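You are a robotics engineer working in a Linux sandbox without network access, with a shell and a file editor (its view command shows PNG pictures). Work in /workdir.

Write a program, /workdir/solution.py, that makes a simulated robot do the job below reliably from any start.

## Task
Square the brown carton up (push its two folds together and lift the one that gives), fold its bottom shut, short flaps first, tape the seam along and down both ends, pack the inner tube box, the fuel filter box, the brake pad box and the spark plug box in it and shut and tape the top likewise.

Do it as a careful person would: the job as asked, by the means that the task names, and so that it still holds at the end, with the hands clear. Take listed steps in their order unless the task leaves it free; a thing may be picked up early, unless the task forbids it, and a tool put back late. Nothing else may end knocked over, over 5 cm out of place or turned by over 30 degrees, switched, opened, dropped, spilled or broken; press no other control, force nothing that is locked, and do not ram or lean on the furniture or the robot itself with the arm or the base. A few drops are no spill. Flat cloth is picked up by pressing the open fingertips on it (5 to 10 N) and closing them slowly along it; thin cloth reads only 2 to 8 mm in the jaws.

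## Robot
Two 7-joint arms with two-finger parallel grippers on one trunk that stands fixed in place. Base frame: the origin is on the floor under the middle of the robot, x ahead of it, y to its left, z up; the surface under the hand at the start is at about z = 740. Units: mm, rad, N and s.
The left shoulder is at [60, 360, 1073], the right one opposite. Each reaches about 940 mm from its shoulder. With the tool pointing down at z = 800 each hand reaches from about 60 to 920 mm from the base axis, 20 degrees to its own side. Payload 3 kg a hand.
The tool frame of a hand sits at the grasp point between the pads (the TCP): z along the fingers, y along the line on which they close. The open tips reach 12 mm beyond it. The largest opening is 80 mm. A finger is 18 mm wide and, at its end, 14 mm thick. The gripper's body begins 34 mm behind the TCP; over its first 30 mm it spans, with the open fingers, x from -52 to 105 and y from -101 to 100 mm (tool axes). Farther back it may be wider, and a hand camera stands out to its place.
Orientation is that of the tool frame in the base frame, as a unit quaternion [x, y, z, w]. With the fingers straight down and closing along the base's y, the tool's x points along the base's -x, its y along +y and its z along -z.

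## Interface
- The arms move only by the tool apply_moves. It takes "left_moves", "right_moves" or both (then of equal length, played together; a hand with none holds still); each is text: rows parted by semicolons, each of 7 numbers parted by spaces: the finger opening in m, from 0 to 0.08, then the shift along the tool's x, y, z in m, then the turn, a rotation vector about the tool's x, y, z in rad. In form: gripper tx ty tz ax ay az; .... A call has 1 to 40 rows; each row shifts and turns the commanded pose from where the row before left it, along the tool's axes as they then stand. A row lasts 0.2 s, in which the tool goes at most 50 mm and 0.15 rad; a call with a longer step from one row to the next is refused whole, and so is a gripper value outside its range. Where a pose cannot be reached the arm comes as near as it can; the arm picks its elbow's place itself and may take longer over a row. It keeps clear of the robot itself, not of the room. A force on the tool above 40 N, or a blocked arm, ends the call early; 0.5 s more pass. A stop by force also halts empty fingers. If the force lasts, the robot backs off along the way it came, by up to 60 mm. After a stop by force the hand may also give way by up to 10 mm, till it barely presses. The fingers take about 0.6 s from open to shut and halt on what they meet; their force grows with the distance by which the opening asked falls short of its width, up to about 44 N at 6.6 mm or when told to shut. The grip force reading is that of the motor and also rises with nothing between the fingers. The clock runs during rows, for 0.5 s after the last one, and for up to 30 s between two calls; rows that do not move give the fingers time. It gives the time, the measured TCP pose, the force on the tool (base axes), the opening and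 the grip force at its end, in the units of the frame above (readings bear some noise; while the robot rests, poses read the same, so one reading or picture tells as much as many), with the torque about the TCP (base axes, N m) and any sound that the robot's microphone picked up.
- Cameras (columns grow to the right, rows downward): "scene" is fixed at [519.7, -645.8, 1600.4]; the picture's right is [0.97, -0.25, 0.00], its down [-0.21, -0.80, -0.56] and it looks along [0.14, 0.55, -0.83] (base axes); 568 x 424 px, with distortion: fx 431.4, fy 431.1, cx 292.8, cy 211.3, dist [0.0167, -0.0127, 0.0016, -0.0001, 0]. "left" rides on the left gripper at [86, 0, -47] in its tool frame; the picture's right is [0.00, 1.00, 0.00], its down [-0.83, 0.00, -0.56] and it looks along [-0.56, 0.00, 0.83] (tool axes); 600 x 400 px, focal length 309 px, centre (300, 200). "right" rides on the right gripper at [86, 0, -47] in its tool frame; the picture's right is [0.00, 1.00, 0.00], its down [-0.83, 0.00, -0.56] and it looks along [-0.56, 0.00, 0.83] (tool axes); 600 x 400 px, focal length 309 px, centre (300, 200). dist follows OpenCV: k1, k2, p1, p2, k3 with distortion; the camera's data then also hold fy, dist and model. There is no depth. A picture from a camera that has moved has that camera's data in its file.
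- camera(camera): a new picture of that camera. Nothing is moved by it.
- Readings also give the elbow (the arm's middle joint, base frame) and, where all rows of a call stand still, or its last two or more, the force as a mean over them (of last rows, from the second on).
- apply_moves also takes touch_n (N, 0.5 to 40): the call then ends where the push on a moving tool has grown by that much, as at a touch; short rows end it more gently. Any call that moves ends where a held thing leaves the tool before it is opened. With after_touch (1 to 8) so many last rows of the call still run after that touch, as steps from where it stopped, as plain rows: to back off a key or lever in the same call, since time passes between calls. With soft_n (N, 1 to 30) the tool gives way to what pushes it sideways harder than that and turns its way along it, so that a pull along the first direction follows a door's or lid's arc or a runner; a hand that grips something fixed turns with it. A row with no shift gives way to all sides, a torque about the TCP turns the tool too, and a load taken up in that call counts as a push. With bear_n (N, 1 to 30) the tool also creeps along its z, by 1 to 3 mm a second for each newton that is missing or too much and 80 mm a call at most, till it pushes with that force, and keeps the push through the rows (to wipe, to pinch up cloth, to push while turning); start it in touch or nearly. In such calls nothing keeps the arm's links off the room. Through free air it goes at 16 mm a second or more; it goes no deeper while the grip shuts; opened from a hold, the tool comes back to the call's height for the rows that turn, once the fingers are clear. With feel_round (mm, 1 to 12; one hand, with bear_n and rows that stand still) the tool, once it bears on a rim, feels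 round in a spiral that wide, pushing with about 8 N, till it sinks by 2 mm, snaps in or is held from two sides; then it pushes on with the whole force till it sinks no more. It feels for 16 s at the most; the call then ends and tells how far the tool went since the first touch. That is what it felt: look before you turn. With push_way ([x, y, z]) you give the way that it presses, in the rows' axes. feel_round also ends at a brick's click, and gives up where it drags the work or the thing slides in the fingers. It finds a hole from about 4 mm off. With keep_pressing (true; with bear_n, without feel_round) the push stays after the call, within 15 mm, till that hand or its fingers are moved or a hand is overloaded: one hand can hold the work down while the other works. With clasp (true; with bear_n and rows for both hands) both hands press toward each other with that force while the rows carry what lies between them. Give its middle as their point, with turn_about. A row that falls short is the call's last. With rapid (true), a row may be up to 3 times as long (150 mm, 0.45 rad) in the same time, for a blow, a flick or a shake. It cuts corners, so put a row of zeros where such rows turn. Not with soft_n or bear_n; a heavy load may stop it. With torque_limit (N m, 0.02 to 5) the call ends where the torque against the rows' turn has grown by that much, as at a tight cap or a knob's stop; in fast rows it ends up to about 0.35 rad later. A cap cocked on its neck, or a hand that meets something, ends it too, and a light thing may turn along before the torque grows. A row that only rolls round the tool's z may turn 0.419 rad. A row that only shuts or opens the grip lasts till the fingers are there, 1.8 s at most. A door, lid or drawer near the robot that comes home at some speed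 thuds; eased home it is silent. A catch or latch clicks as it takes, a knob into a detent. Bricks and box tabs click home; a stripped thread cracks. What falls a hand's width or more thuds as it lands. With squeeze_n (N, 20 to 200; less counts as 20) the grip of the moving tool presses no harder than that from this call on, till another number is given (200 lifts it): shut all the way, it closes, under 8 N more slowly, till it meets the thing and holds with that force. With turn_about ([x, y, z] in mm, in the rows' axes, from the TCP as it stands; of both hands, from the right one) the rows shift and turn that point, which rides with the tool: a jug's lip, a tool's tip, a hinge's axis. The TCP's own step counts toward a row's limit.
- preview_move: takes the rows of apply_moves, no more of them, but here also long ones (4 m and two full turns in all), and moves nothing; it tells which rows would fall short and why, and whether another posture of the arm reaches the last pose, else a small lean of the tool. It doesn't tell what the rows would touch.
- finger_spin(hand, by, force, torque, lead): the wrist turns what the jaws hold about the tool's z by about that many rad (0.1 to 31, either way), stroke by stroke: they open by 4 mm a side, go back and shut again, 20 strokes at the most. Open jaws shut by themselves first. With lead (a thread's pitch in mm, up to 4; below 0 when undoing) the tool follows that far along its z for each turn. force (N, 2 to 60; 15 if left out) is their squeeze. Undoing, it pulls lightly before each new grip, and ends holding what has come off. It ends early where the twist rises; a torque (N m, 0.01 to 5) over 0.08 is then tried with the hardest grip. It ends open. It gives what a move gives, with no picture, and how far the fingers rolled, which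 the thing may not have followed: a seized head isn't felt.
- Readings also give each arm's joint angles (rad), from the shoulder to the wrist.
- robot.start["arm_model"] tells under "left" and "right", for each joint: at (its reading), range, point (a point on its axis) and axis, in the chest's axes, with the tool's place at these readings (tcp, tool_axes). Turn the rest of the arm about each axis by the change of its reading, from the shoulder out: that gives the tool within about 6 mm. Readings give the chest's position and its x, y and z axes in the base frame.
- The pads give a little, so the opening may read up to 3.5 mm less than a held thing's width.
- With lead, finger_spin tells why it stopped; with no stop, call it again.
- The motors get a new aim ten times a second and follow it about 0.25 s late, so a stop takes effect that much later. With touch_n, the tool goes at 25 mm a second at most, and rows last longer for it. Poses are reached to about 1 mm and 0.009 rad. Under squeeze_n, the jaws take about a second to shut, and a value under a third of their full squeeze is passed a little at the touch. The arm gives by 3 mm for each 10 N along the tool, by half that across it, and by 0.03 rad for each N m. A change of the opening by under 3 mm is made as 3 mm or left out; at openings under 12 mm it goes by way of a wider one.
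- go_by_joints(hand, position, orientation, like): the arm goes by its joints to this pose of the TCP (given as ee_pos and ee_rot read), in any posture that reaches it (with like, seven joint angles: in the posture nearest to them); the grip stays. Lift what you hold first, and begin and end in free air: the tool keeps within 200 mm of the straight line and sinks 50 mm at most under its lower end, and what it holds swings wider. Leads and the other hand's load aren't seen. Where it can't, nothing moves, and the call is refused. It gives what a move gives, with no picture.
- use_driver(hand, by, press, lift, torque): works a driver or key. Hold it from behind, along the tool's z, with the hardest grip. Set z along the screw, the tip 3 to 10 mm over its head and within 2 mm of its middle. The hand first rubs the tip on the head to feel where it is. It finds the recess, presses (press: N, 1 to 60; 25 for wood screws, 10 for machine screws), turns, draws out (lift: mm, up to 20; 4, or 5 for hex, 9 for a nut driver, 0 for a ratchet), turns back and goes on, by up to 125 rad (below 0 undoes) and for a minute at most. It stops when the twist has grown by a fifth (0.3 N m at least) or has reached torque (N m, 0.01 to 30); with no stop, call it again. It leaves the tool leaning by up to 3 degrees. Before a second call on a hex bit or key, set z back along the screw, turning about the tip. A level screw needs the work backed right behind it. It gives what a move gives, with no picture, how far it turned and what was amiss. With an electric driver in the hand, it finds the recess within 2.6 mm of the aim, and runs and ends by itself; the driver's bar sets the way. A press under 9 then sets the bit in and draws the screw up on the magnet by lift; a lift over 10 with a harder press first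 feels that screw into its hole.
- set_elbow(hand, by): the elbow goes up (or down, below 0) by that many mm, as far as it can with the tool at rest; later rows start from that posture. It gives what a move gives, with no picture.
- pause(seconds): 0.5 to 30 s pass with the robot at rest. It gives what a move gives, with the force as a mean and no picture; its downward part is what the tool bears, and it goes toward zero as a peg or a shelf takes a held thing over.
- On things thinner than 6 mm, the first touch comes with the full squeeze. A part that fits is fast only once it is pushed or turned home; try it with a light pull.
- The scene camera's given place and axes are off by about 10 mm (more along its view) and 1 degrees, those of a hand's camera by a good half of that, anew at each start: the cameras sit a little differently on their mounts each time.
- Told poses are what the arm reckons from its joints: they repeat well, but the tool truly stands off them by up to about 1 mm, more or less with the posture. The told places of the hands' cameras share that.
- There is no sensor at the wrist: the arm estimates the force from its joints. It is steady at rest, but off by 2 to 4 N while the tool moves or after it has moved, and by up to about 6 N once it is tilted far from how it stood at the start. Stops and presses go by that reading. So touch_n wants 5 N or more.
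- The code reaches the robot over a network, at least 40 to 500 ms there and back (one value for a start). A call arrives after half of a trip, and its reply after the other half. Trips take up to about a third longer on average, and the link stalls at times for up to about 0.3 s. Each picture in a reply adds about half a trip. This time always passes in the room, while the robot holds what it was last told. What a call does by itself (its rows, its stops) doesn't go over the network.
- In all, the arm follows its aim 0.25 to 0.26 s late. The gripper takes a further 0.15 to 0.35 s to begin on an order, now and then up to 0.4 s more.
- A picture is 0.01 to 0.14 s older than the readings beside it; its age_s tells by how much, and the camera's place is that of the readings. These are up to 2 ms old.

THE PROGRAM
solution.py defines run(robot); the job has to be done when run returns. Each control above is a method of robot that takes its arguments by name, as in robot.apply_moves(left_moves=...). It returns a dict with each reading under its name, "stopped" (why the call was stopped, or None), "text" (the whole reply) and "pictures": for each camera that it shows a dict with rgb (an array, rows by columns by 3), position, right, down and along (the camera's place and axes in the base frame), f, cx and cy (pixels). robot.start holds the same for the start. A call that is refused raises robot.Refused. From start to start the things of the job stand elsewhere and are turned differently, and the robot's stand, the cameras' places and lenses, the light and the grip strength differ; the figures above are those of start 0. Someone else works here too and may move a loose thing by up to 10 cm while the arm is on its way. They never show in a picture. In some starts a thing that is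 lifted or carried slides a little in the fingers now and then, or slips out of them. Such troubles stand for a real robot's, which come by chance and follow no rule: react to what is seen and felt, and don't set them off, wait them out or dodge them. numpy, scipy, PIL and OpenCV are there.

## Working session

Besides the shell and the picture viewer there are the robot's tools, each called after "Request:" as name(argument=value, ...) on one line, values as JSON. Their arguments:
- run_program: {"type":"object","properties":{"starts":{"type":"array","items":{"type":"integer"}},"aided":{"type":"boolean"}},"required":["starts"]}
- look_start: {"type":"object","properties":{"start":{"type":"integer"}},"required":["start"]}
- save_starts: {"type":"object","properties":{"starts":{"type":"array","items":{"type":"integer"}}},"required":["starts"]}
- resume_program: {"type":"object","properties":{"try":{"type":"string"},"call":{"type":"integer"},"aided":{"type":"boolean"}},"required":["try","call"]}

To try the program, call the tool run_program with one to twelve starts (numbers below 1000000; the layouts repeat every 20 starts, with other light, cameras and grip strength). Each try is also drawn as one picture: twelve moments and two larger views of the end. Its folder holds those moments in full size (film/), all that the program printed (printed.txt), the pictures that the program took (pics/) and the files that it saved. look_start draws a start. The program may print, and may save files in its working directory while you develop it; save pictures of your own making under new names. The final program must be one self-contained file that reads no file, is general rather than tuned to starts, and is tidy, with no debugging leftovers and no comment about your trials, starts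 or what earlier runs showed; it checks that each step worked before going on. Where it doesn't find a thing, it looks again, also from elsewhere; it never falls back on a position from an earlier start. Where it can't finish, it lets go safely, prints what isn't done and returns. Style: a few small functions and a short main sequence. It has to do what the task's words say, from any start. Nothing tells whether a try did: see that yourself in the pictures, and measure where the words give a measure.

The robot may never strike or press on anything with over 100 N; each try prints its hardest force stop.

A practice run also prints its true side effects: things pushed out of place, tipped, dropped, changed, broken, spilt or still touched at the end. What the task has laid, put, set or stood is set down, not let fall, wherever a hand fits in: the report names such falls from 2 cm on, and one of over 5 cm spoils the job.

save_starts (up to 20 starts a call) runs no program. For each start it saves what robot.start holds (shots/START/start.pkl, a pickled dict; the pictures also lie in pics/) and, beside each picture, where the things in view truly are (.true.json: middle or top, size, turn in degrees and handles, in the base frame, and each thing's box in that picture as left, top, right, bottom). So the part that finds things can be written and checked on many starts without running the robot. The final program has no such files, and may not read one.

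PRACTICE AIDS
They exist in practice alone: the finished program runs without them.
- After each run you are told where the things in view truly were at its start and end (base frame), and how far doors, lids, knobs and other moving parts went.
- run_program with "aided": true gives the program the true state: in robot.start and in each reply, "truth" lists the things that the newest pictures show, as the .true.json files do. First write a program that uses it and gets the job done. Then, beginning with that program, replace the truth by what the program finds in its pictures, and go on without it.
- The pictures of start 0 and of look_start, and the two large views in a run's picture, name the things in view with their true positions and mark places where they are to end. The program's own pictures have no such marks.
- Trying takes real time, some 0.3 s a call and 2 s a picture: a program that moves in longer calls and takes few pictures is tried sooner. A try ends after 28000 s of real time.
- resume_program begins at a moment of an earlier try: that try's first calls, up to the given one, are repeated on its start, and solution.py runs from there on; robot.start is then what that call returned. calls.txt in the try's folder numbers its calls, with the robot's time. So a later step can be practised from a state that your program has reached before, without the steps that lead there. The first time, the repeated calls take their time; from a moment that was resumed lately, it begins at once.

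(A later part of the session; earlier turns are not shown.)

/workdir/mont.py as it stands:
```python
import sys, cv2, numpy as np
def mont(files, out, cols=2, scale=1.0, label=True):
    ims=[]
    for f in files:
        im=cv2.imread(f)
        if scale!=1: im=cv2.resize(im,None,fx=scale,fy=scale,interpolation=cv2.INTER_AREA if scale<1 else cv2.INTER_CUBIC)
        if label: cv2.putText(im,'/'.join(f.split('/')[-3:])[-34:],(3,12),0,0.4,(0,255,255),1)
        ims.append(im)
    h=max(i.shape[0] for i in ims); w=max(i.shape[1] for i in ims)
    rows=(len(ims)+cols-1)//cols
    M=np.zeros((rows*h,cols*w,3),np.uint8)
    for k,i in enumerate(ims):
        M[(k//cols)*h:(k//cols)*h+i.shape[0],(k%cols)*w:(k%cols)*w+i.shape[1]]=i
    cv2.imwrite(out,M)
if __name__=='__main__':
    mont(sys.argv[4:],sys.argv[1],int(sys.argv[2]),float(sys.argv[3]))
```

Request:
run_program(starts=[307,308,315,317], aided=true)

```text
start 307: the program ran to its end; ended at 645 s after 319 calls; force stops 0; side effects: none; picture: runs/128_start307/film.png
truly, at the start (base frame, mm): brown carton middle [570.0, -105.0, 742.0], turned -90.0 degrees; inner tube box middle [735.0, 93.0, 762.0], turned 92.0 degrees; brown carton inside top [520.0, -105.0, 818.0], turned -90.0 degrees; fuel filter box middle [600.0, 110.0, 760.0], turned -2.0 degrees; brake pad box middle [640.0, 206.0, 751.0], turned -86.0 degrees; spark plug box middle [414.0, 139.0, 753.0], turned 104.0 degrees; brown carton back top flap middle [664.0, -255.0, 751.0], turned to 0.0 degrees (shut 90.0, open 0.0); brown carton back wall middle [570.0, -255.0, 751.0], turned to 178.0 degrees (shut 90.0, open 0.0); brown carton right wall middle [570.0, -285.0, 744.0], turned to 2.0 degrees (shut 90.0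, open 0.0); brown carton back bottom flap middle [476.0, -255.0, 751.0], turned to 0.0 degrees (shut 90.0, open 0.0); brown carton right bottom flap middle [480.0, -285.0, 744.0], turned to -0.0 degrees (shut 90.0, open 0.0); brown carton front top flap middle [664.0, -105.0, 742.0], turned to 0.0 degrees (shut 90.0, open 0.0); brown carton left top flap middle [660.0, -75.0, 748.0], turned to 0.0 degrees (shut 90.0, open 0.0); brown carton left wall middle [570.0, -75.0, 748.0], turned to 2.0 degrees (shut 90.0, open 0.0); blue tape gun middle [594.0, -486.0, 769.0], turned 10.0 degrees; brown carton front bottom flap middle [476.0, -105.0, 742.0], turned to 0.0 degrees (shut 90.0, open 0.0)
truly, at the end (base frame, mm): brown carton middle [511.0, -133.0, 797.0], turned 26.0 degrees; blue tape gun middle [594.0, -488.0, 769.0], turned 10.0 degrees; brown carton front top flap middle [528.0, -167.0, 853.0], turned to 90.3 degrees (shut 90.0, open 0.0); brown carton back top flap middle [568.0, -233.0, 853.0], turned to 90.3 degrees (shut 90.0, open 0.0); brown carton back wall middle [585.0, -267.0, 797.0], turned to 92.6 degrees (shut 90.0, open 0.0); brown carton right top flap middle [610.0, -171.0, 849.0], turned to 90.0 degrees (shut 90.0, open 0.0); brown carton left top flap middle [486.0, -229.0, 849.0], turned to 90.0 degrees (shut 90.0, open 0.0); brown carton right wall middle [644.0, -153.0, 797.0], turned to 87.4 degrees (shut 90.0, open 0.0); brown carton left wall middle [452.0, -248.0, 797.0], turned to 87.4 degrees (shut 90.0, open 0.0); brown carton front bottom flap middle [528.0, -167.0, 742.0], turned to 90.0 degrees (shut 90.0, open 0.0); leaflet middle [939.0, -180.0, 873.0], turned -90.0 degrees
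truly, parts that move: brown carton back top flap turns from 90 (shut) to 0 (open) degrees: 0 at the start, -85 to 90.3 on the way, 90.3 at the end; brown carton back wall turns from 90 (shut) to 0 (open) degrees: 178 at the start, 64.5 to 178 on the way, 92.6 at the end; brown carton right wall turns from 90 (shut) to 0 (open) degrees: 2 at the start, 2 to 115.5 on the way, 87.4 at the end; brown carton back bottom flap turns from 90 (shut) to 0 (open) degrees: 0 at the start, -55.1 to 90.3 on the way, 90 at the end; brown carton right bottom flap turns from 90 (shut) to 0 (open) degrees: -0 at the start, -0 to 90 on the way, 89.7 at the end; brown carton front top flap turns from 90 (shut) to 0 (open) degrees: 0 at the start, -86.3 to 90.3 on the way, 90.3 at the end; brown carton left top flap turns from 90 (shut) to 0 (open) degrees: 0 at the start, 0 to 90.1 on the way, 90 at the end; brown carton left wall turns from 90 (shut) to 0 (open) degrees: 2 at the start, 2 to 115.5 on the way, 87.4 at the end
legs near [(0, 55)] far [(1, 59)] grip [41.3]
legs near [(0, 98)] far [(0, 107)] grip [40.9]
end t=645 btf=90 fbf=90 ftf=90 ltf=90 lw=87 rtf=90

start 308: the program ran to its end; ended at 773 s after 340 calls; force stops 0; side effects: inner tube box was let fall 2 cm into its place; fuel filter box was let fall 2 cm into its place; picture: runs/128_start308/film.png
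truly, at the start (base frame, mm): brown carton middle [569.0, -190.0, 742.0], turned -59.0 degrees; inner tube box middle [816.0, 94.0, 762.0], turned 85.0 degrees; brown carton inside top [526.0, -215.0, 818.0], turned -59.0 degrees; fuel filter box middle [615.0, 119.0, 760.0], turned -64.0 degrees; brake pad box middle [497.0, 138.0, 751.0], turned 109.0 degrees; spark plug box middle [685.0, 23.0, 753.0], turned -12.0 degrees; brown carton left bottom flap middle [476.0, -210.0, 748.0], turned to 0.0 degrees (shut 90.0, open 0.0); brown carton front bottom flap middle [488.0, -238.0, 742.0], turned to 0.0 degrees (shut 90.0, open 0.0); brown carton back bottom flap middle [566.0, -367.0, 751.0], turned to 0.0 degrees (shut 90.0, open 0.0); brown carton left wall middle [553.0, -164.0, 748.0], turned to 2.0 degrees (shut 90.0, open 0.0); brown carton back wall middle [646.0, -318.0, 751.0], turned to 178.0 degrees (shut 90.0, open 0.0); brown carton left top flap middle [630.0, -117.0, 748.0], turned to 0.0 degrees (shut 90.0, open 0.0); brown carton front top flap middle [649.0, -141.0, 742.0], turned to 0.0 degrees (shut 90.0, open 0.0); brown carton back top flap middle [727.0, -269.0, 751.0], turned to 0.0 degrees (shut 90.0, open 0.0); blue tape gun middle [669.0, -520.0, 769.0], turned 22.0 degrees
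truly, at the end (base frame, mm): brown carton middle [504.0, -128.0, 797.0], turned 27.0 degrees; brown carton front top flap middle [522.0, -162.0, 853.0], turned to 90.3 degrees (shut 90.0, open 0.0); blue tape gun middle [669.0, -521.0, 769.0], turned 22.0 degrees; brown carton back top flap middle [563.0, -228.0, 853.0], turned to 90.3 degrees (shut 90.0, open 0.0); brown carton back wall middle [580.0, -261.0, 797.0], turned to 92.5 degrees (shut 90.0, open 0.0); brown carton right top flap middle [604.0, -165.0, 849.0], turned to 90.0 degrees (shut 90.0, open 0.0); brown carton left top flap middle [481.0, -225.0, 849.0], turned to 90.0 degrees (shut 90.0, open 0.0); brown carton right wall middle [637.0, -146.0, 797.0], turned to 87.5 degrees (shut 90.0, open 0.0); brown carton left wall middle [447.0, -244.0, 797.0], turned to 87.5 degrees (shut 90.0, open 0.0)
truly, parts that move: brown carton left bottom flap turns from 90 (shut) to 0 (open) degrees: 0 at the start, 0 to 90.5 on the way, 89.7 at the end; brown carton front bottom flap turns from 90 (shut) to 0 (open) degrees: 0 at the start, -56.3 to 90.3 on the way, 90 at the end; brown carton back bottom flap turns from 90 (shut) to 0 (open) degrees: 0 at the start, -54.6 to 90.3 on the way, 90 at the end; brown carton left wall turns from 90 (shut) to 0 (open) degrees: 2 at the start, 2 to 125.9 on the way, 87.5 at the end; brown carton back wall turns from 90 (shut) to 0 (open) degrees: 178 at the start, 54.1 to 178 on the way, 92.5 at the end; brown carton left top flap turns from 90 (shut) to 0 (open) degrees: 0 at the start, 0 to 90 on the way, 90 at the end; brown carton front top flap turns from 90 (shut) to 0 (open) degrees: 0 at the start, -86.6 to 90.3 on the way, 90.3 at the end; brown carton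 back top flap turns from 90 (shut) to 0 (open) degrees: 0 at the start, -85.3 to 90.3 on the way, 90.3 at the end
legs near [(0, 56)] far [(4, 64)] grip [21.4]
   #205 refused go_by_joints: it found no way there; nothing moved
legs near [(0, 119)] far [(0, 35), (50, 106)] grip [20.5]
end t=773 btf=90 ftf=90 ltf=90 lw=88 rtf=90

start 315: the program ran to its end; ended at 688 s after 344 calls; force stops 0; side effects: none; picture: runs/128_start315/film.png
truly, at the start (base frame, mm): brown carton middle [489.0, -167.0, 742.0], turned -92.0 degrees; inner tube box middle [646.0, 38.0, 762.0], turned -24.0 degrees; brown carton inside top [439.0, -165.0, 818.0], turned -92.0 degrees; fuel filter box middle [334.0, -54.0, 760.0], turned -93.0 degrees; brake pad box middle [456.0, 28.0, 751.0], turned 3.0 degrees; spark plug box middle [322.0, 76.0, 753.0], turned -84.0 degrees; brown carton back wall middle [483.0, -317.0, 751.0], turned to 178.0 degrees (shut 90.0, open 0.0); brown carton back top flap middle [576.0, -320.0, 751.0], turned to 0.0 degrees (shut 90.0, open 0.0); brown carton back bottom flap middle [389.0, -313.0, 751.0], turned to 0.0 degrees (shut 90.0, open 0.0); brown carton front top flap middle [583.0, -171.0, 742.0], turned to 0.0 degrees (shut 90.0, open 0.0); brown carton left wall middle [490.0, -137.0, 748.0], turned to 2.0 degrees (shut 90.0, open 0.0); brown carton left top flap middle [580.0, -140.0, 748.0], turned to 0.0 degrees (shut 90.0, open 0.0); brown carton front bottom flap middle [395.0, -163.0, 742.0], turned to 0.0 degrees (shut 90.0, open 0.0); brown carton left bottom flap middle [400.0, -133.0, 748.0], turned to 0.0 degrees (shut 90.0, open 0.0); blue tape gun middle [490.0, -554.0, 769.0], turned 24.0 degrees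; leaflet middle [841.0, -294.0, 873.0], turned -94.0 degrees
truly, at the end (base frame, mm): brown carton middle [479.0, -160.0, 797.0], turned 29.0 degrees; brown carton front top flap middle [497.0, -194.0, 853.0], turned to 90.3 degrees (shut 90.0, open 0.0); brown carton back top flap middle [540.0, -258.0, 853.0], turned to 90.3 degrees (shut 90.0, open 0.0); blue tape gun middle [494.0, -555.0, 769.0], turned 24.0 degrees; brown carton back wall middle [559.0, -292.0, 797.0], turned to 92.6 degrees (shut 90.0, open 0.0); brown carton right top flap middle [580.0, -194.0, 849.0], turned to 90.0 degrees (shut 90.0, open 0.0); brown carton left top flap middle [458.0, -258.0, 849.0], turned to 90.0 degrees (shut 90.0, open 0.0); brown carton right wall middle [612.0, -174.0, 797.0], turned to 87.4 degrees (shut 90.0, open 0.0); brown carton left wall middle [425.0, -278.0, 797.0], turned to 87.4 degrees (shut 90.0, open 0.0); leaflet middle [841.0, -294.0, 873.0], turned -94.0 degrees; brown carton front bottom flap middle [497.0, -194.0, 742.0], turned to 90.0 degrees (shut 90.0, open 0.0)
truly, parts that move: brown carton back wall turns from 90 (shut) to 0 (open) degrees: 178 at the start, 46.7 to 178 on the way, 92.6 at the end; brown carton back top flap turns from 90 (shut) to 0 (open) degrees: 0 at the start, -86.9 to 90.3 on the way, 90.3 at the end; brown carton back bottom flap turns from 90 (shut) to 0 (open) degrees: 0 at the start, -56.1 to 90.3 on the way, 90 at the end; brown carton front top flap turns from 90 (shut) to 0 (open) degrees: 0 at the start, -87.9 to 90.3 on the way, 90.3 at the end; brown carton left wall turns from 90 (shut) to 0 (open) degrees: 2 at the start, 2 to 133.3 on the way, 87.4 at the end; brown carton left top flap turns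 from 90 (shut) to 0 (open) degrees: 0 at the start, 0 to 90 on the way, 90 at the end; brown carton front bottom flap turns from 90 (shut) to 0 (open) degrees: 0 at the start, -55.1 to 90.3 on the way, 90 at the end; brown carton left bottom flap turns from 90 (shut) to 0 (open) degrees: 0 at the start, 0 to 90 on the way, 89.7 at the end
legs near [(0, 57)] far [(4, 44)] grip [22.2]
legs near [(0, 102)] far [(2, 118)] grip [21.5]
end t=688 btf=90 fbf=90 ftf=90 ltf=90 lw=87 rtf=90

start 317: the program ran to its end; ended at 884 s after 391 calls; force stops 0; side effects: none; picture: runs/128_start317/film.png
truly, at the start (base frame, mm): brown carton middle [626.0, -211.0, 742.0], turned -115.0 degrees; inner tube box middle [744.0, 17.0, 762.0], turned -138.0 degrees; brown carton inside top [582.0, -189.0, 818.0], turned -115.0 degrees; fuel filter box middle [727.0, 128.0, 760.0], turned -89.0 degrees; brake pad box middle [518.0, 109.0, 751.0], turned -81.0 degrees; spark plug box middle [623.0, 77.0, 753.0], turned 177.0 degrees; brown carton back wall middle [562.0, -346.0, 751.0], turned to 178.0 degrees (shut 90.0, open 0.0); brown carton back top flap middle [647.0, -386.0, 751.0], turned to 0.0 degrees (shut 90.0, open 0.0); brown carton right wall middle [549.0, -373.0, 744.0], turned to 2.0 degrees (shut 90.0, open 0.0); brown carton right top flap middle [630.0, -412.0, 744.0], turned to -0.0 degrees (shut 90.0, open 0.0); brown carton back bottom flap middle [477.0, -306.0, 751.0], turned to 0.0 degrees (shut 90.0, open 0.0); brown carton right bottom flap middle [468.0, -334.0, 744.0], turned to -0.0 degrees (shut 90.0, open 0.0); brown carton front top flap middle [711.0, -251.0, 742.0], turned to 0.0 degrees (shut 90.0, open 0.0); brown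 carton left wall middle [639.0, -183.0, 748.0], turned to 2.0 degrees (shut 90.0, open 0.0); brown carton left top flap middle [720.0, -222.0, 748.0], turned to 0.0 degrees (shut 90.0, open 0.0); blue tape gun middle [677.0, -539.0, 769.0], turned 32.0 degrees
truly, at the end (base frame, mm): brown carton middle [480.0, -99.0, 797.0], turned 32.0 degrees; brown carton front top flap middle [500.0, -131.0, 853.0], turned to 90.3 degrees (shut 90.0, open 0.0); brown carton right top flap middle [582.0, -127.0, 849.0], turned to 90.0 degrees (shut 90.0, open 0.0); blue tape gun middle [678.0, -538.0, 769.0], turned 32.0 degrees; brown carton left top flap middle [465.0, -198.0, 849.0], turned to 90.0 degrees (shut 90.0, open 0.0); brown carton back top flap middle [547.0, -193.0, 853.0], turned to 90.3 degrees (shut 90.0, open 0.0); brown carton right wall middle [614.0, -105.0, 797.0], turned to 87.4 degrees (shut 90.0, open 0.0); brown carton back wall middle [567.0, -225.0, 797.0], turned to 92.6 degrees (shut 90.0, open 0.0); brown carton left wall middle [433.0, -219.0, 797.0], turned to 87.4 degrees (shut 90.0, open 0.0)
truly, parts that move: brown carton back wall turns from 90 (shut) to 0 (open) degrees: 178 at the start, 56.4 to 178 on the way, 92.6 at the end; brown carton back top flap turns from 90 (shut) to 0 (open) degrees: 0 at the start, -85.4 to 90.3 on the way, 90.3 at the end; brown carton right wall turns from 90 (shut) to 0 (open) degrees: 2 at the start, 2 to 123.6 on the way, 87.4 at the end; brown carton right top flap turns from 90 (shut) to 0 (open) degrees: -0 at the start, -0 to 91.4 on the way, 90 at the end; brown carton back bottom flap turns from 90 (shut) to 0 (open) degrees: 0 at the start, -55.4 to 90.3 on the way, 90 at the end; brown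 carton right bottom flap turns from 90 (shut) to 0 (open) degrees: -0 at the start, -0 to 90.1 on the way, 89.7 at the end; brown carton front top flap turns from 90 (shut) to 0 (open) degrees: 0 at the start, -86.8 to 90.3 on the way, 90.3 at the end; brown carton left wall turns from 90 (shut) to 0 (open) degrees: 2 at the start, 2 to 123.6 on the way, 87.4 at the end
   #119 t=267 heard: thud / stopped in row 19 (right hand): the held thing left the tool; the commanded pose is now the measured one
The tape gun: stopped in row 19 (right hand): the held thing left the tool; the commanded pose is now the measured one.
legs near [(0, 61)] far [(0, 58)] grip [44.7]
   #332 t=734 heard: thud / stopped in row 13 (right hand): the held thing left the tool; the commanded pose is now the measured one
The tape gun: stopped in row 13 (right hand): the held thing left the tool; the commanded pose is now the measured one.
== shove tape gun True [-17.8 -21.2   0.4]
legs near [(4, 7), (77, 80)] far [(0, 105)] grip [45.3]
end t=884 btf=90 ftf=90 ltf=90 lw=87 rtf=90
```

```bash
cd /workdir; ls runs/128_start317 runs/128_start308; cat dev/dbg.py
```

```text
runs/128_start308:
calls.txt
film
film.png
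log.txt
peek_135.png
peek_333.png
pics
printed.txt
snap_100.pkl
snap_124.pkl
snap_131.pkl
snap_150.pkl
snap_169.pkl
snap_18.pkl
snap_185.pkl
snap_197.pkl
snap_212.pkl
snap_228.pkl
snap_240.pkl
snap_252.pkl
snap_267.pkl
snap_281.pkl
snap_287.pkl
snap_293.pkl
snap_318.pkl
snap_325.pkl
snap_34.pkl
snap_54.pkl
snap_63.pkl
snap_72.pkl
snap_88.pkl
snap_9.pkl
snap_94.pkl
solution.py

runs/128_start317:
calls.txt
film
film.png
log.txt
peek_148.png
peek_385.png
pics
printed.txt
snap_117.pkl
snap_138.pkl
snap_144.pkl
snap_161.pkl
snap_18.pkl
snap_180.pkl
snap_196.pkl
snap_207.pkl
snap_221.pkl
snap_238.pkl
snap_256.pkl
snap_268.pkl
snap_283.pkl
snap_297.pkl
snap_303.pkl
snap_309.pkl
snap_330.pkl
snap_34.pkl
snap_352.pkl
snap_365.pkl
snap_375.pkl
snap_381.pkl
snap_50.pkl
snap_63.pkl
snap_72.pkl
snap_84.pkl
snap_9.pkl
snap_90.pkl
snap_96.pkl
solution.py


# ---------------------------------------------------------------- dev only
import pickle
LAST = []; GRIP = []
np.set_printoptions(precision=1, suppress=True, linewidth=200)
def truth(r): return {t['name'].replace('brown carton ', ''): t for t in r.get('truth', [])}
def angles(T): return ' '.join('%s=%.0f' % (''.join(w[0] for w in n.split()), t['now']) for n, t in sorted(T.items()) if 'now' in t and abs(t['now']) > 1.5 and n not in ('back wall', 'right wall'))
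def heard(rig): return ' '.join(l for l in rig.now['text'].split('\n') if 'heard' in l)
def log(rig, tag, cam=None):
    L = rig.now; T = truth(rig.robot.camera(camera=cam) if cam else L); c = T.get('brown carton')
    print('%s t=%.0f %s| %s | %s FL %s FR %s' % (tag, L['time'], (L['stopped'] or '')[:60], angles(T), '%s y%.0f t%.0f' % (np.array(c['centre']).astype(int), c['yaw'], c['tilt']) if c else '', rig.force('left'), rig.force('right')), heard(rig))
    return T
class Counted:
    def __init__(s, robot): s.r, s.n, s.start, s.Refused, s.T = robot, 0, robot.start, robot.Refused, {}
    def __getattr__(s, k):
        def call(**a):
            try: out = getattr(s.r, k)(**a)
            except s.Refused as why: print('   #%d refused %s: %s' % (s.n, k, str(why)[:110])); raise
            s.n += 1
            if k == 'camera': s.T.update(truth(out))
            else:
                odd = [l for l in out['text'].split('\n') if 'heard' in l or 'out of reach' in l or not (':' in l[:24] and l.split(':')[0].split('_')[0].split()[0] in ('time', 'left', 'right', 'chest')) and l.strip() and not l.startswith(('truth', '[{'))]
                odd = [l for l in odd if not any(w in l for w in ('pressed toward', 'crept', 'mean over', 'joints allow', 'stops so far'))]
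                if odd: print('   #%d t=%.0f %s' % (s.n, out['time'], ' / '.join(odd)[:170]))
            return out
        return call
_rig_init = Rig.__init__
def _init(self, robot): _rig_init(self, Counted(robot))
Rig.__init__ = _init
def true_of(T, thing):
    if thing.name != 'carton':
        t = T.get(thing.name) or T.get('blue ' + thing.name); return t and np.r_[t['centre'][:2], t['yaw'], t['centre'][2] - TABLE, t['tilt']]
    a, b = T.get('left wall'), T.get('right wall')
    if not (a and b): return None
    return np.r_[(np.array(a['centre'][:2]) + b['centre'][:2]) / 2, T['brown carton']['yaw'] if 'brown carton' in T else np.nan]
_track = Table.track
def track(self, thing, views):
    b = thing.state.copy(); ok = _track(self, thing, views); R = self.rig.robot
    print('  #%d t=%.0f see %s %s %.2f was %s is %s true %s %s' % (R.n, self.rig.now['time'], thing.name.split()[0], ok, agreement(thing, views), b[:3], thing.state, true_of(R.T, thing), angles(R.T) if thing is self.carton else '')); R.T = {}
    return ok
Table.track = track
def snapshot(rig, table, tag):
    pickle.dump(dict(aim=rig.aim, jaw=rig.jaw, mounts=table.mounts, area=table.area, other=table.other, spot=table.spot, home=table.home, origin=table.origin, states=[t.state for t in [table.carton, table.gun] + table.boxes], shapes=[t.shape()[0] for t in table.boxes], loose=[t.name for t in table.loose]), open('snap_%d.pkl' % rig.robot.n, 'wb'))
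    print('== %s done at call %d t=%.0f' % (tag, rig.robot.n, rig.now['time']))
def restore(robot, blob, shape):
    import base64, zlib
    d = pickle.loads(zlib.decompress(base64.b64decode(blob))); rig = Rig(robot); table = Table(rig)
    rig.aim, rig.jaw, table.mounts, table.area, table.other, table.spot = (d[k] for k in ('aim', 'jaw', 'mounts', 'area', 'other', 'spot'))
    for t, s in zip([table.carton, table.gun] + table.boxes, d['states']): t.state = s
    table.home = d.get('home', table.gun.frame); table.origin = d.get('origin', table.home)
    for t, c in zip(table.boxes, d['shapes']):
        if t.name not in d['loose']: t.shape = box_shape(*np.ptp(c, axis=0), c[:, 2].min())
        if t.name not in d['loose']: table.packed.append(t); t.ground = 'brown'
    table.loose = [t for t in table.loose if t.name in d['loose']]; table.carton.shape = shape; rig.scenery = table.tall_balls
    return rig, table
def _wrap(name):
    f = globals().get(name)
    def g(rig, table, *a, **k):
        out = f(rig, table, *a, **k); snapshot(rig, table, name + ' ' + ' '.join(str(getattr(x, 'name', x)) for x in a[:1] if not isinstance(x, np.ndarray))); return out
    if f: globals()[name] = g
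for _n in ('drag', 'square_up', 'flip', 'crease_short_flaps', 'fold_long_flaps', 'hold_shut', 'straighten', 'take_gun', 'turn_gun_over', 'bring_gun_home', 'tape_seam', 'spread_flaps', 'pack_box', 'make_room', 'carry_aside'): _wrap(_n)
def verbose(rig, frame):
    """logs the carton's true place in the frame after every move"""
    move = rig.move
    def logged(*a, **k):
        out = move(*a, **k); n = rig.robot.n; rig.robot.camera(camera='scene'); T = rig.robot.T; rig.robot.T = {}; rig.robot.n = n
        w = T.get('back wall') or T.get('brown carton'); c = T.get('brown carton')
        p = apply(inv(frame), c['centre']) if c else np.zeros(3); R = frame[:3, :3].T
        print(' #%d %s c%s y%s %s | L%s R%s' % (n, '+'.join(h[0] + str(apply(inv(frame), rig.pose(h)[:3, 3]).astype(int)) for h in HANDS if h in k), p[:2], c and c['yaw'], angles(T), R @ rig.force('left'), R @ rig.force('right')), apart(rig))
        return out
    rig.move = logged
def apart(rig):
    def skeleton(h):
        T, P, A = rig.arm[h].forward(rig.joints(h)); H = hand_points(rig.width(h)); H = H[H[:, 2] > -105][::2]
        return {'fore': rig.arm[h].forearm(P, A), 'wrist': hand_balls(T)[:3], 'hand': np.c_[apply(T, H), np.zeros(len(H))]}
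    L, R = skeleton('left'), skeleton('right')
    return ' '.join('%s%s%d' % (a[0], b[0], d) for d, a, b in sorted(((cdist(a[:, :3], b[:, :3]) - a[:, 3:] - b[:, 3]).min(), na, nb) for na, a in L.items() for nb, b in R.items())[:2] if d < 50)
_shove = shove
def shove(rig, table, hand, thing, suits):
    b = thing.state.copy(); ok = _shove(rig, table, hand, thing, suits); print('== shove', thing.name, ok, thing.state - b); return ok
def peek(rig, hand, eye, target, height=300, side=None):
    along = unit(np.subtract(target, eye)); best = None
    for a in range(0, 360, 30):
        up = unit(np.cross(along, Z)); R0 = np.column_stack([up, np.cross(along, up), along]) @ rot(np.radians(a) * Z)
        M = pose((86, 0, -47), np.column_stack([(0, 1, 0), unit((-0.83, 0, -0.56)), unit((-0.56, 0, 0.83))]))
        T = pose(eye, R0) @ inv(M)
        if T[2, 2] < -0.3 and apply(T, hand_points(80))[:, 2].min() > TABLE + 90:
            e = rig.arm[hand].best_posture([T], rig.joints(hand), 6)[1] - 0.3 * gap(T, rig.aim[hand])[1]
            if best is None or e > best[0]: best = e, T
    rig.travel(hand, [best[1]], height); LAST[:] = [rig.robot.camera(camera=hand)['pictures'][hand]]
def gun_log(rig, rim, tag):
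    h = heard(rig); rig.robot.T = {}; rig.robot.camera(camera='scene'); T = rig.robot.T; g = T.get('blue tape gun'); s = ''
    if g:
        N = rig.pose('right') @ inv(GUN_GRIP); v = apply(inv(N), g['handles'][0]) - apply(inv(N), g['centre'])
        s = 'tw %.1f piv %.1f c%s' % (np.degrees(np.arctan2(-v[1], -v[0]) - np.arctan2(18.3, 92.9)), np.degrees(np.arctan2(v[2], -v[0])), apply(inv(N), g['centre']) + (38.5, 9, -29))
    c = T.get('brown carton')
    print(tag, s, 'w%.1f' % rig.width('right'), rim[:3, :3].T @ rig.force('right'), ' '.join('%.0f' % t['now'] for n, t in sorted(T.items()) if n in ('back bottom flap', 'front bottom flap', 'back top flap', 'front top flap')), apply(inv(rim), c['centre'])[:2] if c else '', h[6:40], apart(rig))
_roll = roll
def roll(rig, rim, *way, **k):
    GRIP[:] = [rig.now['right_grasp_force']]; ok = _roll(rig, rim, *way, **k); gun_log(rig, rim, '  #%d %s' % (rig.robot.n, np.round(way[-1]))); return ok
import builtins, traceback
LINES = []
def print(*a):
    LINES.append(' '.join(str(x) for x in a)); open('log.txt', 'a').write(LINES[-1] + '\n')
def digest():
    keep = [l for l in LINES if any(w in l for w in ('stopped', 'refused', 'thud', 'leant', 'Not done', 'shove', 'The ', 'Shutting', 'Trying', 'Error', 'reach', 'end t=', 'legs'))]
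    builtins.print('\n'.join(l[:170] for l in keep[-12:]))
def peek_ends(rig, table):
    rim = pose(table.carton.frame[:3, 3] + (table.carton.parts()[0][:, 2].max() - TABLE) * Z, table.carton.frame[:3, :3])
    ims, out = [], []
    for s in (-1, 1):
        peek(rig, 'left', apply(rim, (215 * s, 130, 90)), apply(rim, (108 * s, 0, -30)), 330)
        v = View(LAST[0], table.mounts['left']); ys = np.arange(-90, 90, 1.0); zs = np.arange(0, -125, -1.0); xs = np.arange(0, 109, 1.0)
        P = np.array([[(s * x, y, 0) for y in ys] for x in xs] + [[(s * 108.5, y, z) for y in ys] for z in zs])
        px = v.project(apply(rim, P)); im = np.nan_to_num(v.read(v.rgb, px)).astype(np.uint8)[..., ::-1].copy()
        sat = np.nan_to_num(v.read(np.log(v.rgb[..., 0] + 8) - np.log(v.rgb[..., 2] + 8), px))[len(xs):]
        base = np.median(np.c_[sat[10:100, 35:55], sat[10:100, 125:145]]); on = (sat[:, 80:100] > base + 0.22).mean(1) > 0.6
        runs = np.flatnonzero(np.diff(np.r_[0, on, 0])).reshape(-1, 2); out.append('%s %s' % ('near' if s < 0 else 'far', [tuple(int(k) for k in r) for r in runs if r[1] - r[0] > 2]))
        for z in (0, 25, 50): im[len(xs) + z, :25] = (0, 255, 255)
        ims.append(im)
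    cv2.imwrite('peek_%d.png' % rig.robot.n, np.hstack(ims)); print('legs', ' '.join(out), 'grip', GRIP[:1])
```

```bash
cd /workdir && python3 mont.py v/a.png 2 1.6 runs/128_start317/peek_385.png runs/128_start308/peek_333.png runs/128_start317/peek_148.png runs/128_start315/peek_*.png | tail -1; sed -n '/take_gun  *done at call 365/,/end t=/p' runs/128_start317/log.txt | cut -c1-220
```

```text
(no output)
```

View /workdir/v/a.png

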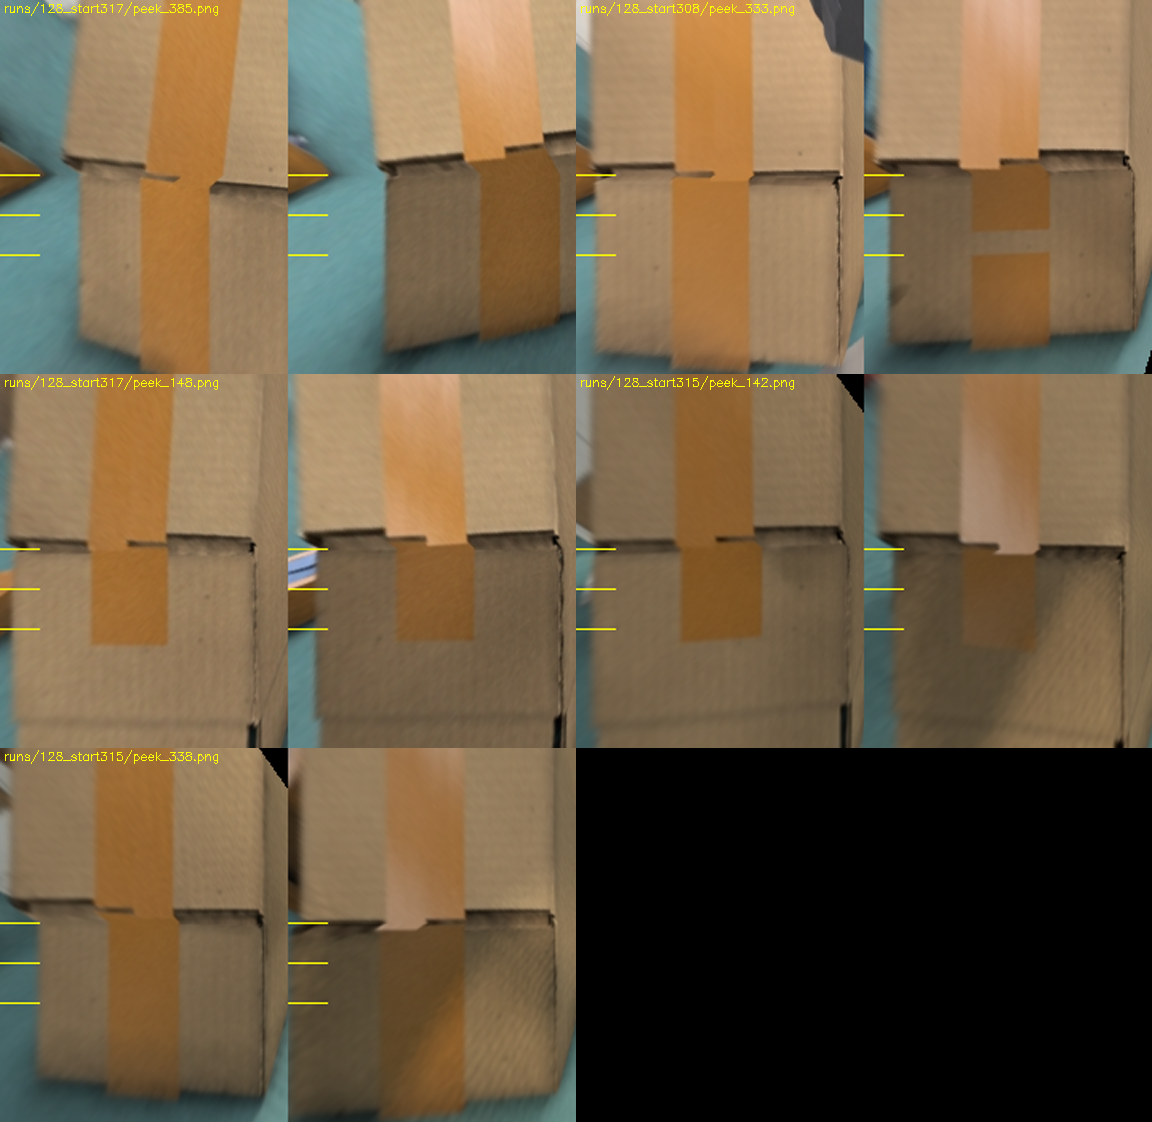

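```bash
cd /workdir && tail -62 runs/128_start317/log.txt | cut -c1-200; echo; tail -32 runs/128_start308/log.txt | cut -c1-200
```

```text
== straighten top done at call 196 t=449
  #207 t=470 see carton True 0.97 was [ 550.9 -201.    25.5] is [ 550.9 -201.6   24.4   -3.3    1.   -51.2  -53.7] true [ 551.5 -201.5   25. ] bbf=90 btf=-56 fbf=90 ftf=-56 lbf=90 lw=88
== spread_flaps top done at call 207 t=470
  #209 t=476 see inner True 0.95 was [743.1  16.2  41.7] is [741.3  17.   41.8] true [ 744.   17. -138.   22.    0.] 
  #214 t=483 see carton True 0.97 was [ 550.9 -201.6   24.4] is [ 550.6 -199.3   25.3   -1.8    0.6  -52.2  -56.6] true None bbf=90 btf=-56 fbf=90 ftf=-56 rbf=90
  #221 t=498 see inner True 0.90 was [ 554.3 -223.1   25.3] is [ 557.8 -224.    23.8] true [ 560. -224. -156.   29.    0.] 
== pack_box inner tube box done at call 221 t=498
  #226 t=508 see fuel True 0.93 was [725.2 127.4 -88.7] is [727.6 129.2 -88.7] true [727. 128. -89.  20.   0.] 
  #231 t=515 see carton True 0.96 was [ 550.6 -199.3   25.3] is [ 550.6 -199.9   25.6   -2.1    0.3  -51.7  -56.3] true [ 550.5 -202.    25. ] bbf=90 btf=-56 ftf=-55 lw=88 rbf=90
  #238 t=532 see fuel True 0.86 was [ 518.7 -185.2   25.6] is [ 510.6 -179.9   25.4] true [ 513. -180.   25.   27.    5.] 
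== pack_box fuel filter box done at call 238 t=532
  #243 t=540 see brake True 0.94 was [516.7 108.5 -81.3] is [519.5 110.8 -81. ] true [518. 109. -81.  11.   0.] 
  #248 t=548 see carton True 0.96 was [ 550.6 -199.9   25.6] is [ 547.1 -195.5   24.6   -2.2    0.   -51.9  -56.1] true [ 547.5 -197.5   24. ] btf=-56 fbf=90 ftf=-56 lbf=90 lw=88 rbf=90
  #256 t=565 see brake True 0.84 was [ 545.4 -220.5   24.6] is [ 544.3 -221.3   24.5] true [ 547. -222.   24.   62.    0.] 
== pack_box brake pad box done at call 256 t=565
  #258 t=572 see spark True 0.93 was [621.2  76.1  -2.9] is [623.2  75.2  -2.8] true [623.  77. 177.  13.   0.] 
  #263 t=579 see carton True 0.96 was [ 547.1 -195.5   24.6] is [ 547.3 -196.1   24.9   -1.9    0.3  -51.9  -56.1] true None bbf=90 btf=-56 fbf=90 ftf=-56 lbf=90 rbf=90
  #268 t=593 see spark True 0.79 was [ 528.  -171.9   24.9] is [ 529.6 -170.6   31.9] true [ 530. -169.   28.   58.    4.] 
== pack_box spark plug box done at call 268 t=593
  #272 t=599 see carton True 0.96 was [ 547.3 -196.1   24.9] is [ 545.8 -197.4   23.2   -3.6    1.   -50.9  -53.7] true [ 546.5 -197.    24. ] bbf=90 btf=-56 fbf=90 ftf=-56 lw=88 rbf=90
  #283 t=622 see carton True 0.96 was [ 545.8 -197.4   23.2] is [ 543.6 -196.3   25.9   -1.3   60.2  -52.7  -53. ] true [ 544.  -197.5   26. ] bbf=90 btf=-56 fbf=90 ftf=-56 ltf=58 lw=88 rbf=90 rtf=60
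== crease_short_flaps top done at call 283 t=622
== fold_long_flaps top done at call 297 t=656
  #303 t=669 see carton True 0.94 was [ 543.6 -196.3   25.9] is [ 545.4 -194.    26.7] true [ 544.  -197.5   26. ] bbf=90 btf=90 fbf=90 ftf=90 lbf=90 ltf=90 lw=87 rbf=90 rtf=90
== hold_shut top done at call 303 t=669
  #305 t=674 see tape True 0.87 was [ 703.  -509.3   32.4] is [ 703.3 -509.4   32.4] true [ 678. -537.   32.   29.    0.] 
== take_gun  done at call 309 t=682
   #311 t=690 heard: rip
  #311 [106. -32.   6.] tw 0.8 piv -0.4 c[2.2 1.  0.2] w22.1 [ 5.6 -3.5 -7.5] 90 90 [-6.1 73.5]  rip 
   #313 t=692 heard: rip
  #313 [96. -3. 12.] tw 2.7 piv -0.4 c[2.  2.7 0.7] w23.0 [ 8.2 -2.7 -5.7] 90 90 [-6.1 73.5]  rip 
   #315 t=700 heard: rip, rip, rip
  #315 [50.  6.  0.] tw -1.2 piv 0.0 c[ 3.6 -0.3 -0.2] w21.9 [ 2.2 -4.5 11. ] 90 90 [-6.1 73.5]  rip, rip, rip 
   #319 t=712 heard: rip, rip, rip, rip
  #319 [-90.   6.  54.  -0.] tw 0.0 piv -0.2 c[3.5 0.7 0.8] w21.9 [-1.2 -4.1  3.8] 90 90 [-6.1 73.5]  rip, rip, rip, rip 
   #321 t=715 heard: rip
  #321 [-130.  -10.   54.    0.] tw -0.4 piv 0.1 c[3.6 0.7 0.9] w21.9 [-1.6 -5.2 -6.4] 90 90 [-6.1 73.5]  rip 
   #323 t=717 heard: rip
  #323 [-114.  -32.   54.    1.] tw -2.0 piv -0.3 c[ 3.2 -1.3  0.9] w22.1 [-11.   -3.4  -3.1] 90 90 [-2.5 74. ]  rip 
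   #325 t=719 heard: snap, rip
  #325 [-113.  -52.   54.    1.] tw -2.4 piv -0.3 c[ 4.2 -1.6  0.4] w22.1 [-11.3  -4.9  -4.2] 90 90 [-2.5 74. ]  snap, rip 
   #327 t=722 heard: snap
  #327 [-113.  -52.   38.    0.] tw -3.1 piv -0.3 c[ 4.  -1.6  0.7] w22.4 [-10.2  -1.9  -3.8] 90 90 [-2.5 74. ]  snap 
  #329 [-70  80  10] tw -1.3 piv 0.0 c[ 4.  -0.4  0. ] w22.1 [-0.9 -3.2 -5.9] 90 90 [-2.5 74. ]  
== tape_seam top done at call 330 t=729
   #332 t=734 heard: thud / stopped in row 13 (right hand): the held thing left the tool; the commanded pose is now the measured one
The tape gun: stopped in row 13 (right hand): the held thing left the tool; the commanded pose is now the measured one.
  #347 t=790 see tape True 0.95 was [ 643.2 -263.8   33.2] is [ 644.9 -262.2   36.9] true [ 608. -276.   33.   27.  176.] 
  #352 t=801 see tape True 0.95 was [ 627.4 -292.5   36.9] is [ 625.4 -285.1   33.6] true [ 588. -296.   29.   27.  176.] 
== shove tape gun True [-17.8 -21.2   0.4]
== turn_gun_over  done at call 352 t=801
  #354 t=806 see tape True 0.94 was [ 625.4 -285.1   33.6] is [ 622.6 -286.3   29. ] true [ 587. -295.   29.   27.  176.] 
  #365 t=836 see tape True 0.71 was [ 702.2 -512.    31.9] is [ 701.2 -510.4   32.2] true [ 693. -528.   32.   29.    0.] 
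== turn_gun_over  done at call 365 t=836
  #369 t=846 see tape True 0.88 was [ 701.2 -510.4   32.2] is [ 718.2 -501.5   32.3] true [ 693. -528.   32.   29.    0.] 
  #371 t=849 see tape True 0.87 was [ 718.2 -501.5   32.3] is [ 718.5 -501.4   32.3] true [ 693. -528.   32.   29.    0.] 
== take_gun  done at call 375 t=856
  #381 t=866 see tape True 0.87 was [ 702.2 -512.    31.9] is [ 703.4 -511.2   31.8] true [ 678. -538.   32.   29.    0.] 
== bring_gun_home True done at call 381 t=866
legs near [(4, 7), (77, 80)] far [(0, 105)] grip [45.3]
  #389 t=881 see carton True 0.96 was [ 545.4 -194.    26.7] is [ 522.8 -162.7   34.9] true [ 523.5 -162.    32. ] btf=90 fbf=90 ftf=90 lbf=90 ltf=90 lw=87 rtf=90
end t=884 btf=90 ftf=90 ltf=90 lw=87 rtf=90

  #267 t=612 see carton True 0.95 was [ 543.  -195.8   24.1] is [ 542.  -196.4   26.1   -1.4   60.   -53.8  -53. ] true [ 543.  -196.5   26. ] bbf=90 btf=-56 fbf=90 ftf=-56 ltf=58 lw=88 rbf=90 rtf=59
== crease_short_flaps top done at call 267 t=612
== fold_long_flaps top done at call 281 t=648
  #287 t=663 see carton True 0.94 was [ 542.  -196.4   26.1] is [ 543.7 -191.9   28. ] true [ 542.  -194.5   27. ] bbf=90 btf=90 fbf=90 ftf=90 lbf=90 ltf=90 lw=88 rbf=90 rtf=90
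== hold_shut top done at call 287 t=663
  #289 t=669 see tape True 0.84 was [ 702.1 -498.7   22.3] is [ 702.2 -498.7   22.4] true [ 672. -519.   22.   29.    0.] 
== take_gun  done at call 293 t=677
  #295 [102. -32.   6.] tw 2.4 piv 0.5 c[ 6.4  2.2 -0.8] w22.9 [ 3.7  0.2 -7.4] 90 90 [-5.  75.1]  
  #297 [135. -52.   6.] tw -0.6 piv -0.0 c[ 7.2 -0.3 -0.5] w22.1 [-0.  -0.2 -5. ] 90 90 [-5.  75.1]  
   #299 t=691 heard: rip
  #299 [ 96. -32.   6.] tw 4.9 piv 0.5 c[ 6.6  4.3 -1.3] w23.7 [ 4.8  0.4 -8.2] 90 90 [-5.  75.1]  rip 
   #301 t=693 heard: rip
  #301 [87. -3. 12.] tw 7.2 piv 0.5 c[ 6.1  6.2 -0.7] w24.7 [ 4.3  0.7 -8.6] 90 90 [-5.  75.1]  rip 
   #303 t=701 heard: rip, rip, rip
  #303 [50.  8.  0.] tw -7.7 piv 0.2 c[10.4 -6.4 -0.1] w24.2 [ 3.3 -1.   8.2] 90 90 [-5.  75.1]  rip, rip, rip 
   #307 t=713 heard: rip, rip, rip, rip
  #307 [-90.   8.  54.  -2.] tw 2.3 piv 0.3 c[-2.2  2.1 -1.6] w22.6 [2.1 0.5 0. ] 90 90 [-5.  75.1]  rip, rip, rip, rip 
   #309 t=716 heard: rip
  #309 [-130.  -10.   54.    2.] tw -2.7 piv 0.1 c[ 0.  -1.6 -0.7] w22.6 [ 0.2  0.4 -5.6] 90 90 [-5.  75.1]  rip 
   #311 t=719 heard: rip
  #311 [-114.  -32.   54.    5.] tw -8.1 piv -0.4 c[ 2.2 -6.1 -0. ] w24.4 [-4.7 -0.2 -3.8] 90 90 [-5.  75.1]  rip 
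   #313 t=721 heard: snap, rip
  #313 [-113.  -52.   54.    6.] tw -9.6 piv -0.5 c[ 2.6 -6.4 -0.4] w25.0 [-5.1  0.7 -2.7] 90 90 [-5.  75.1]  snap, rip 
  #315 [-113.  -52.   38.    4.] tw -8.6 piv -1.0 c[ 3.1 -6.1  0.3] w24.7 [-5.9 -0.4 -3.9] 90 90 [-5.  75.1]  
   #317 t=731 heard: snap
  #317 [-70  80  10] tw -1.2 piv 0.1 c[ 2.4 -0.8 -0.3] w22.1 [-1.4 -0.4 -5.6] 90 90 [-4.1 74.6]  snap 
== tape_seam top done at call 318 t=731
  #325 t=745 see tape True 0.84 was [ 699.3 -498.    22. ] is [ 699.6 -500.2   22.2] true [ 669. -521.   22.   29.    0.] 
== bring_gun_home True done at call 325 t=745
legs near [(0, 119)] far [(0, 35), (50, 106)] grip [20.5]
  #337 t=770 see carton True 0.96 was [ 543.7 -191.9   28. ] is [ 541.3 -195.1   27.6] true [ 542. -195.   27.] btf=90 ftf=90 ltf=90 lw=88 rtf=90
end t=773 btf=90 ftf=90 ltf=90 lw=88 rtf=90
```

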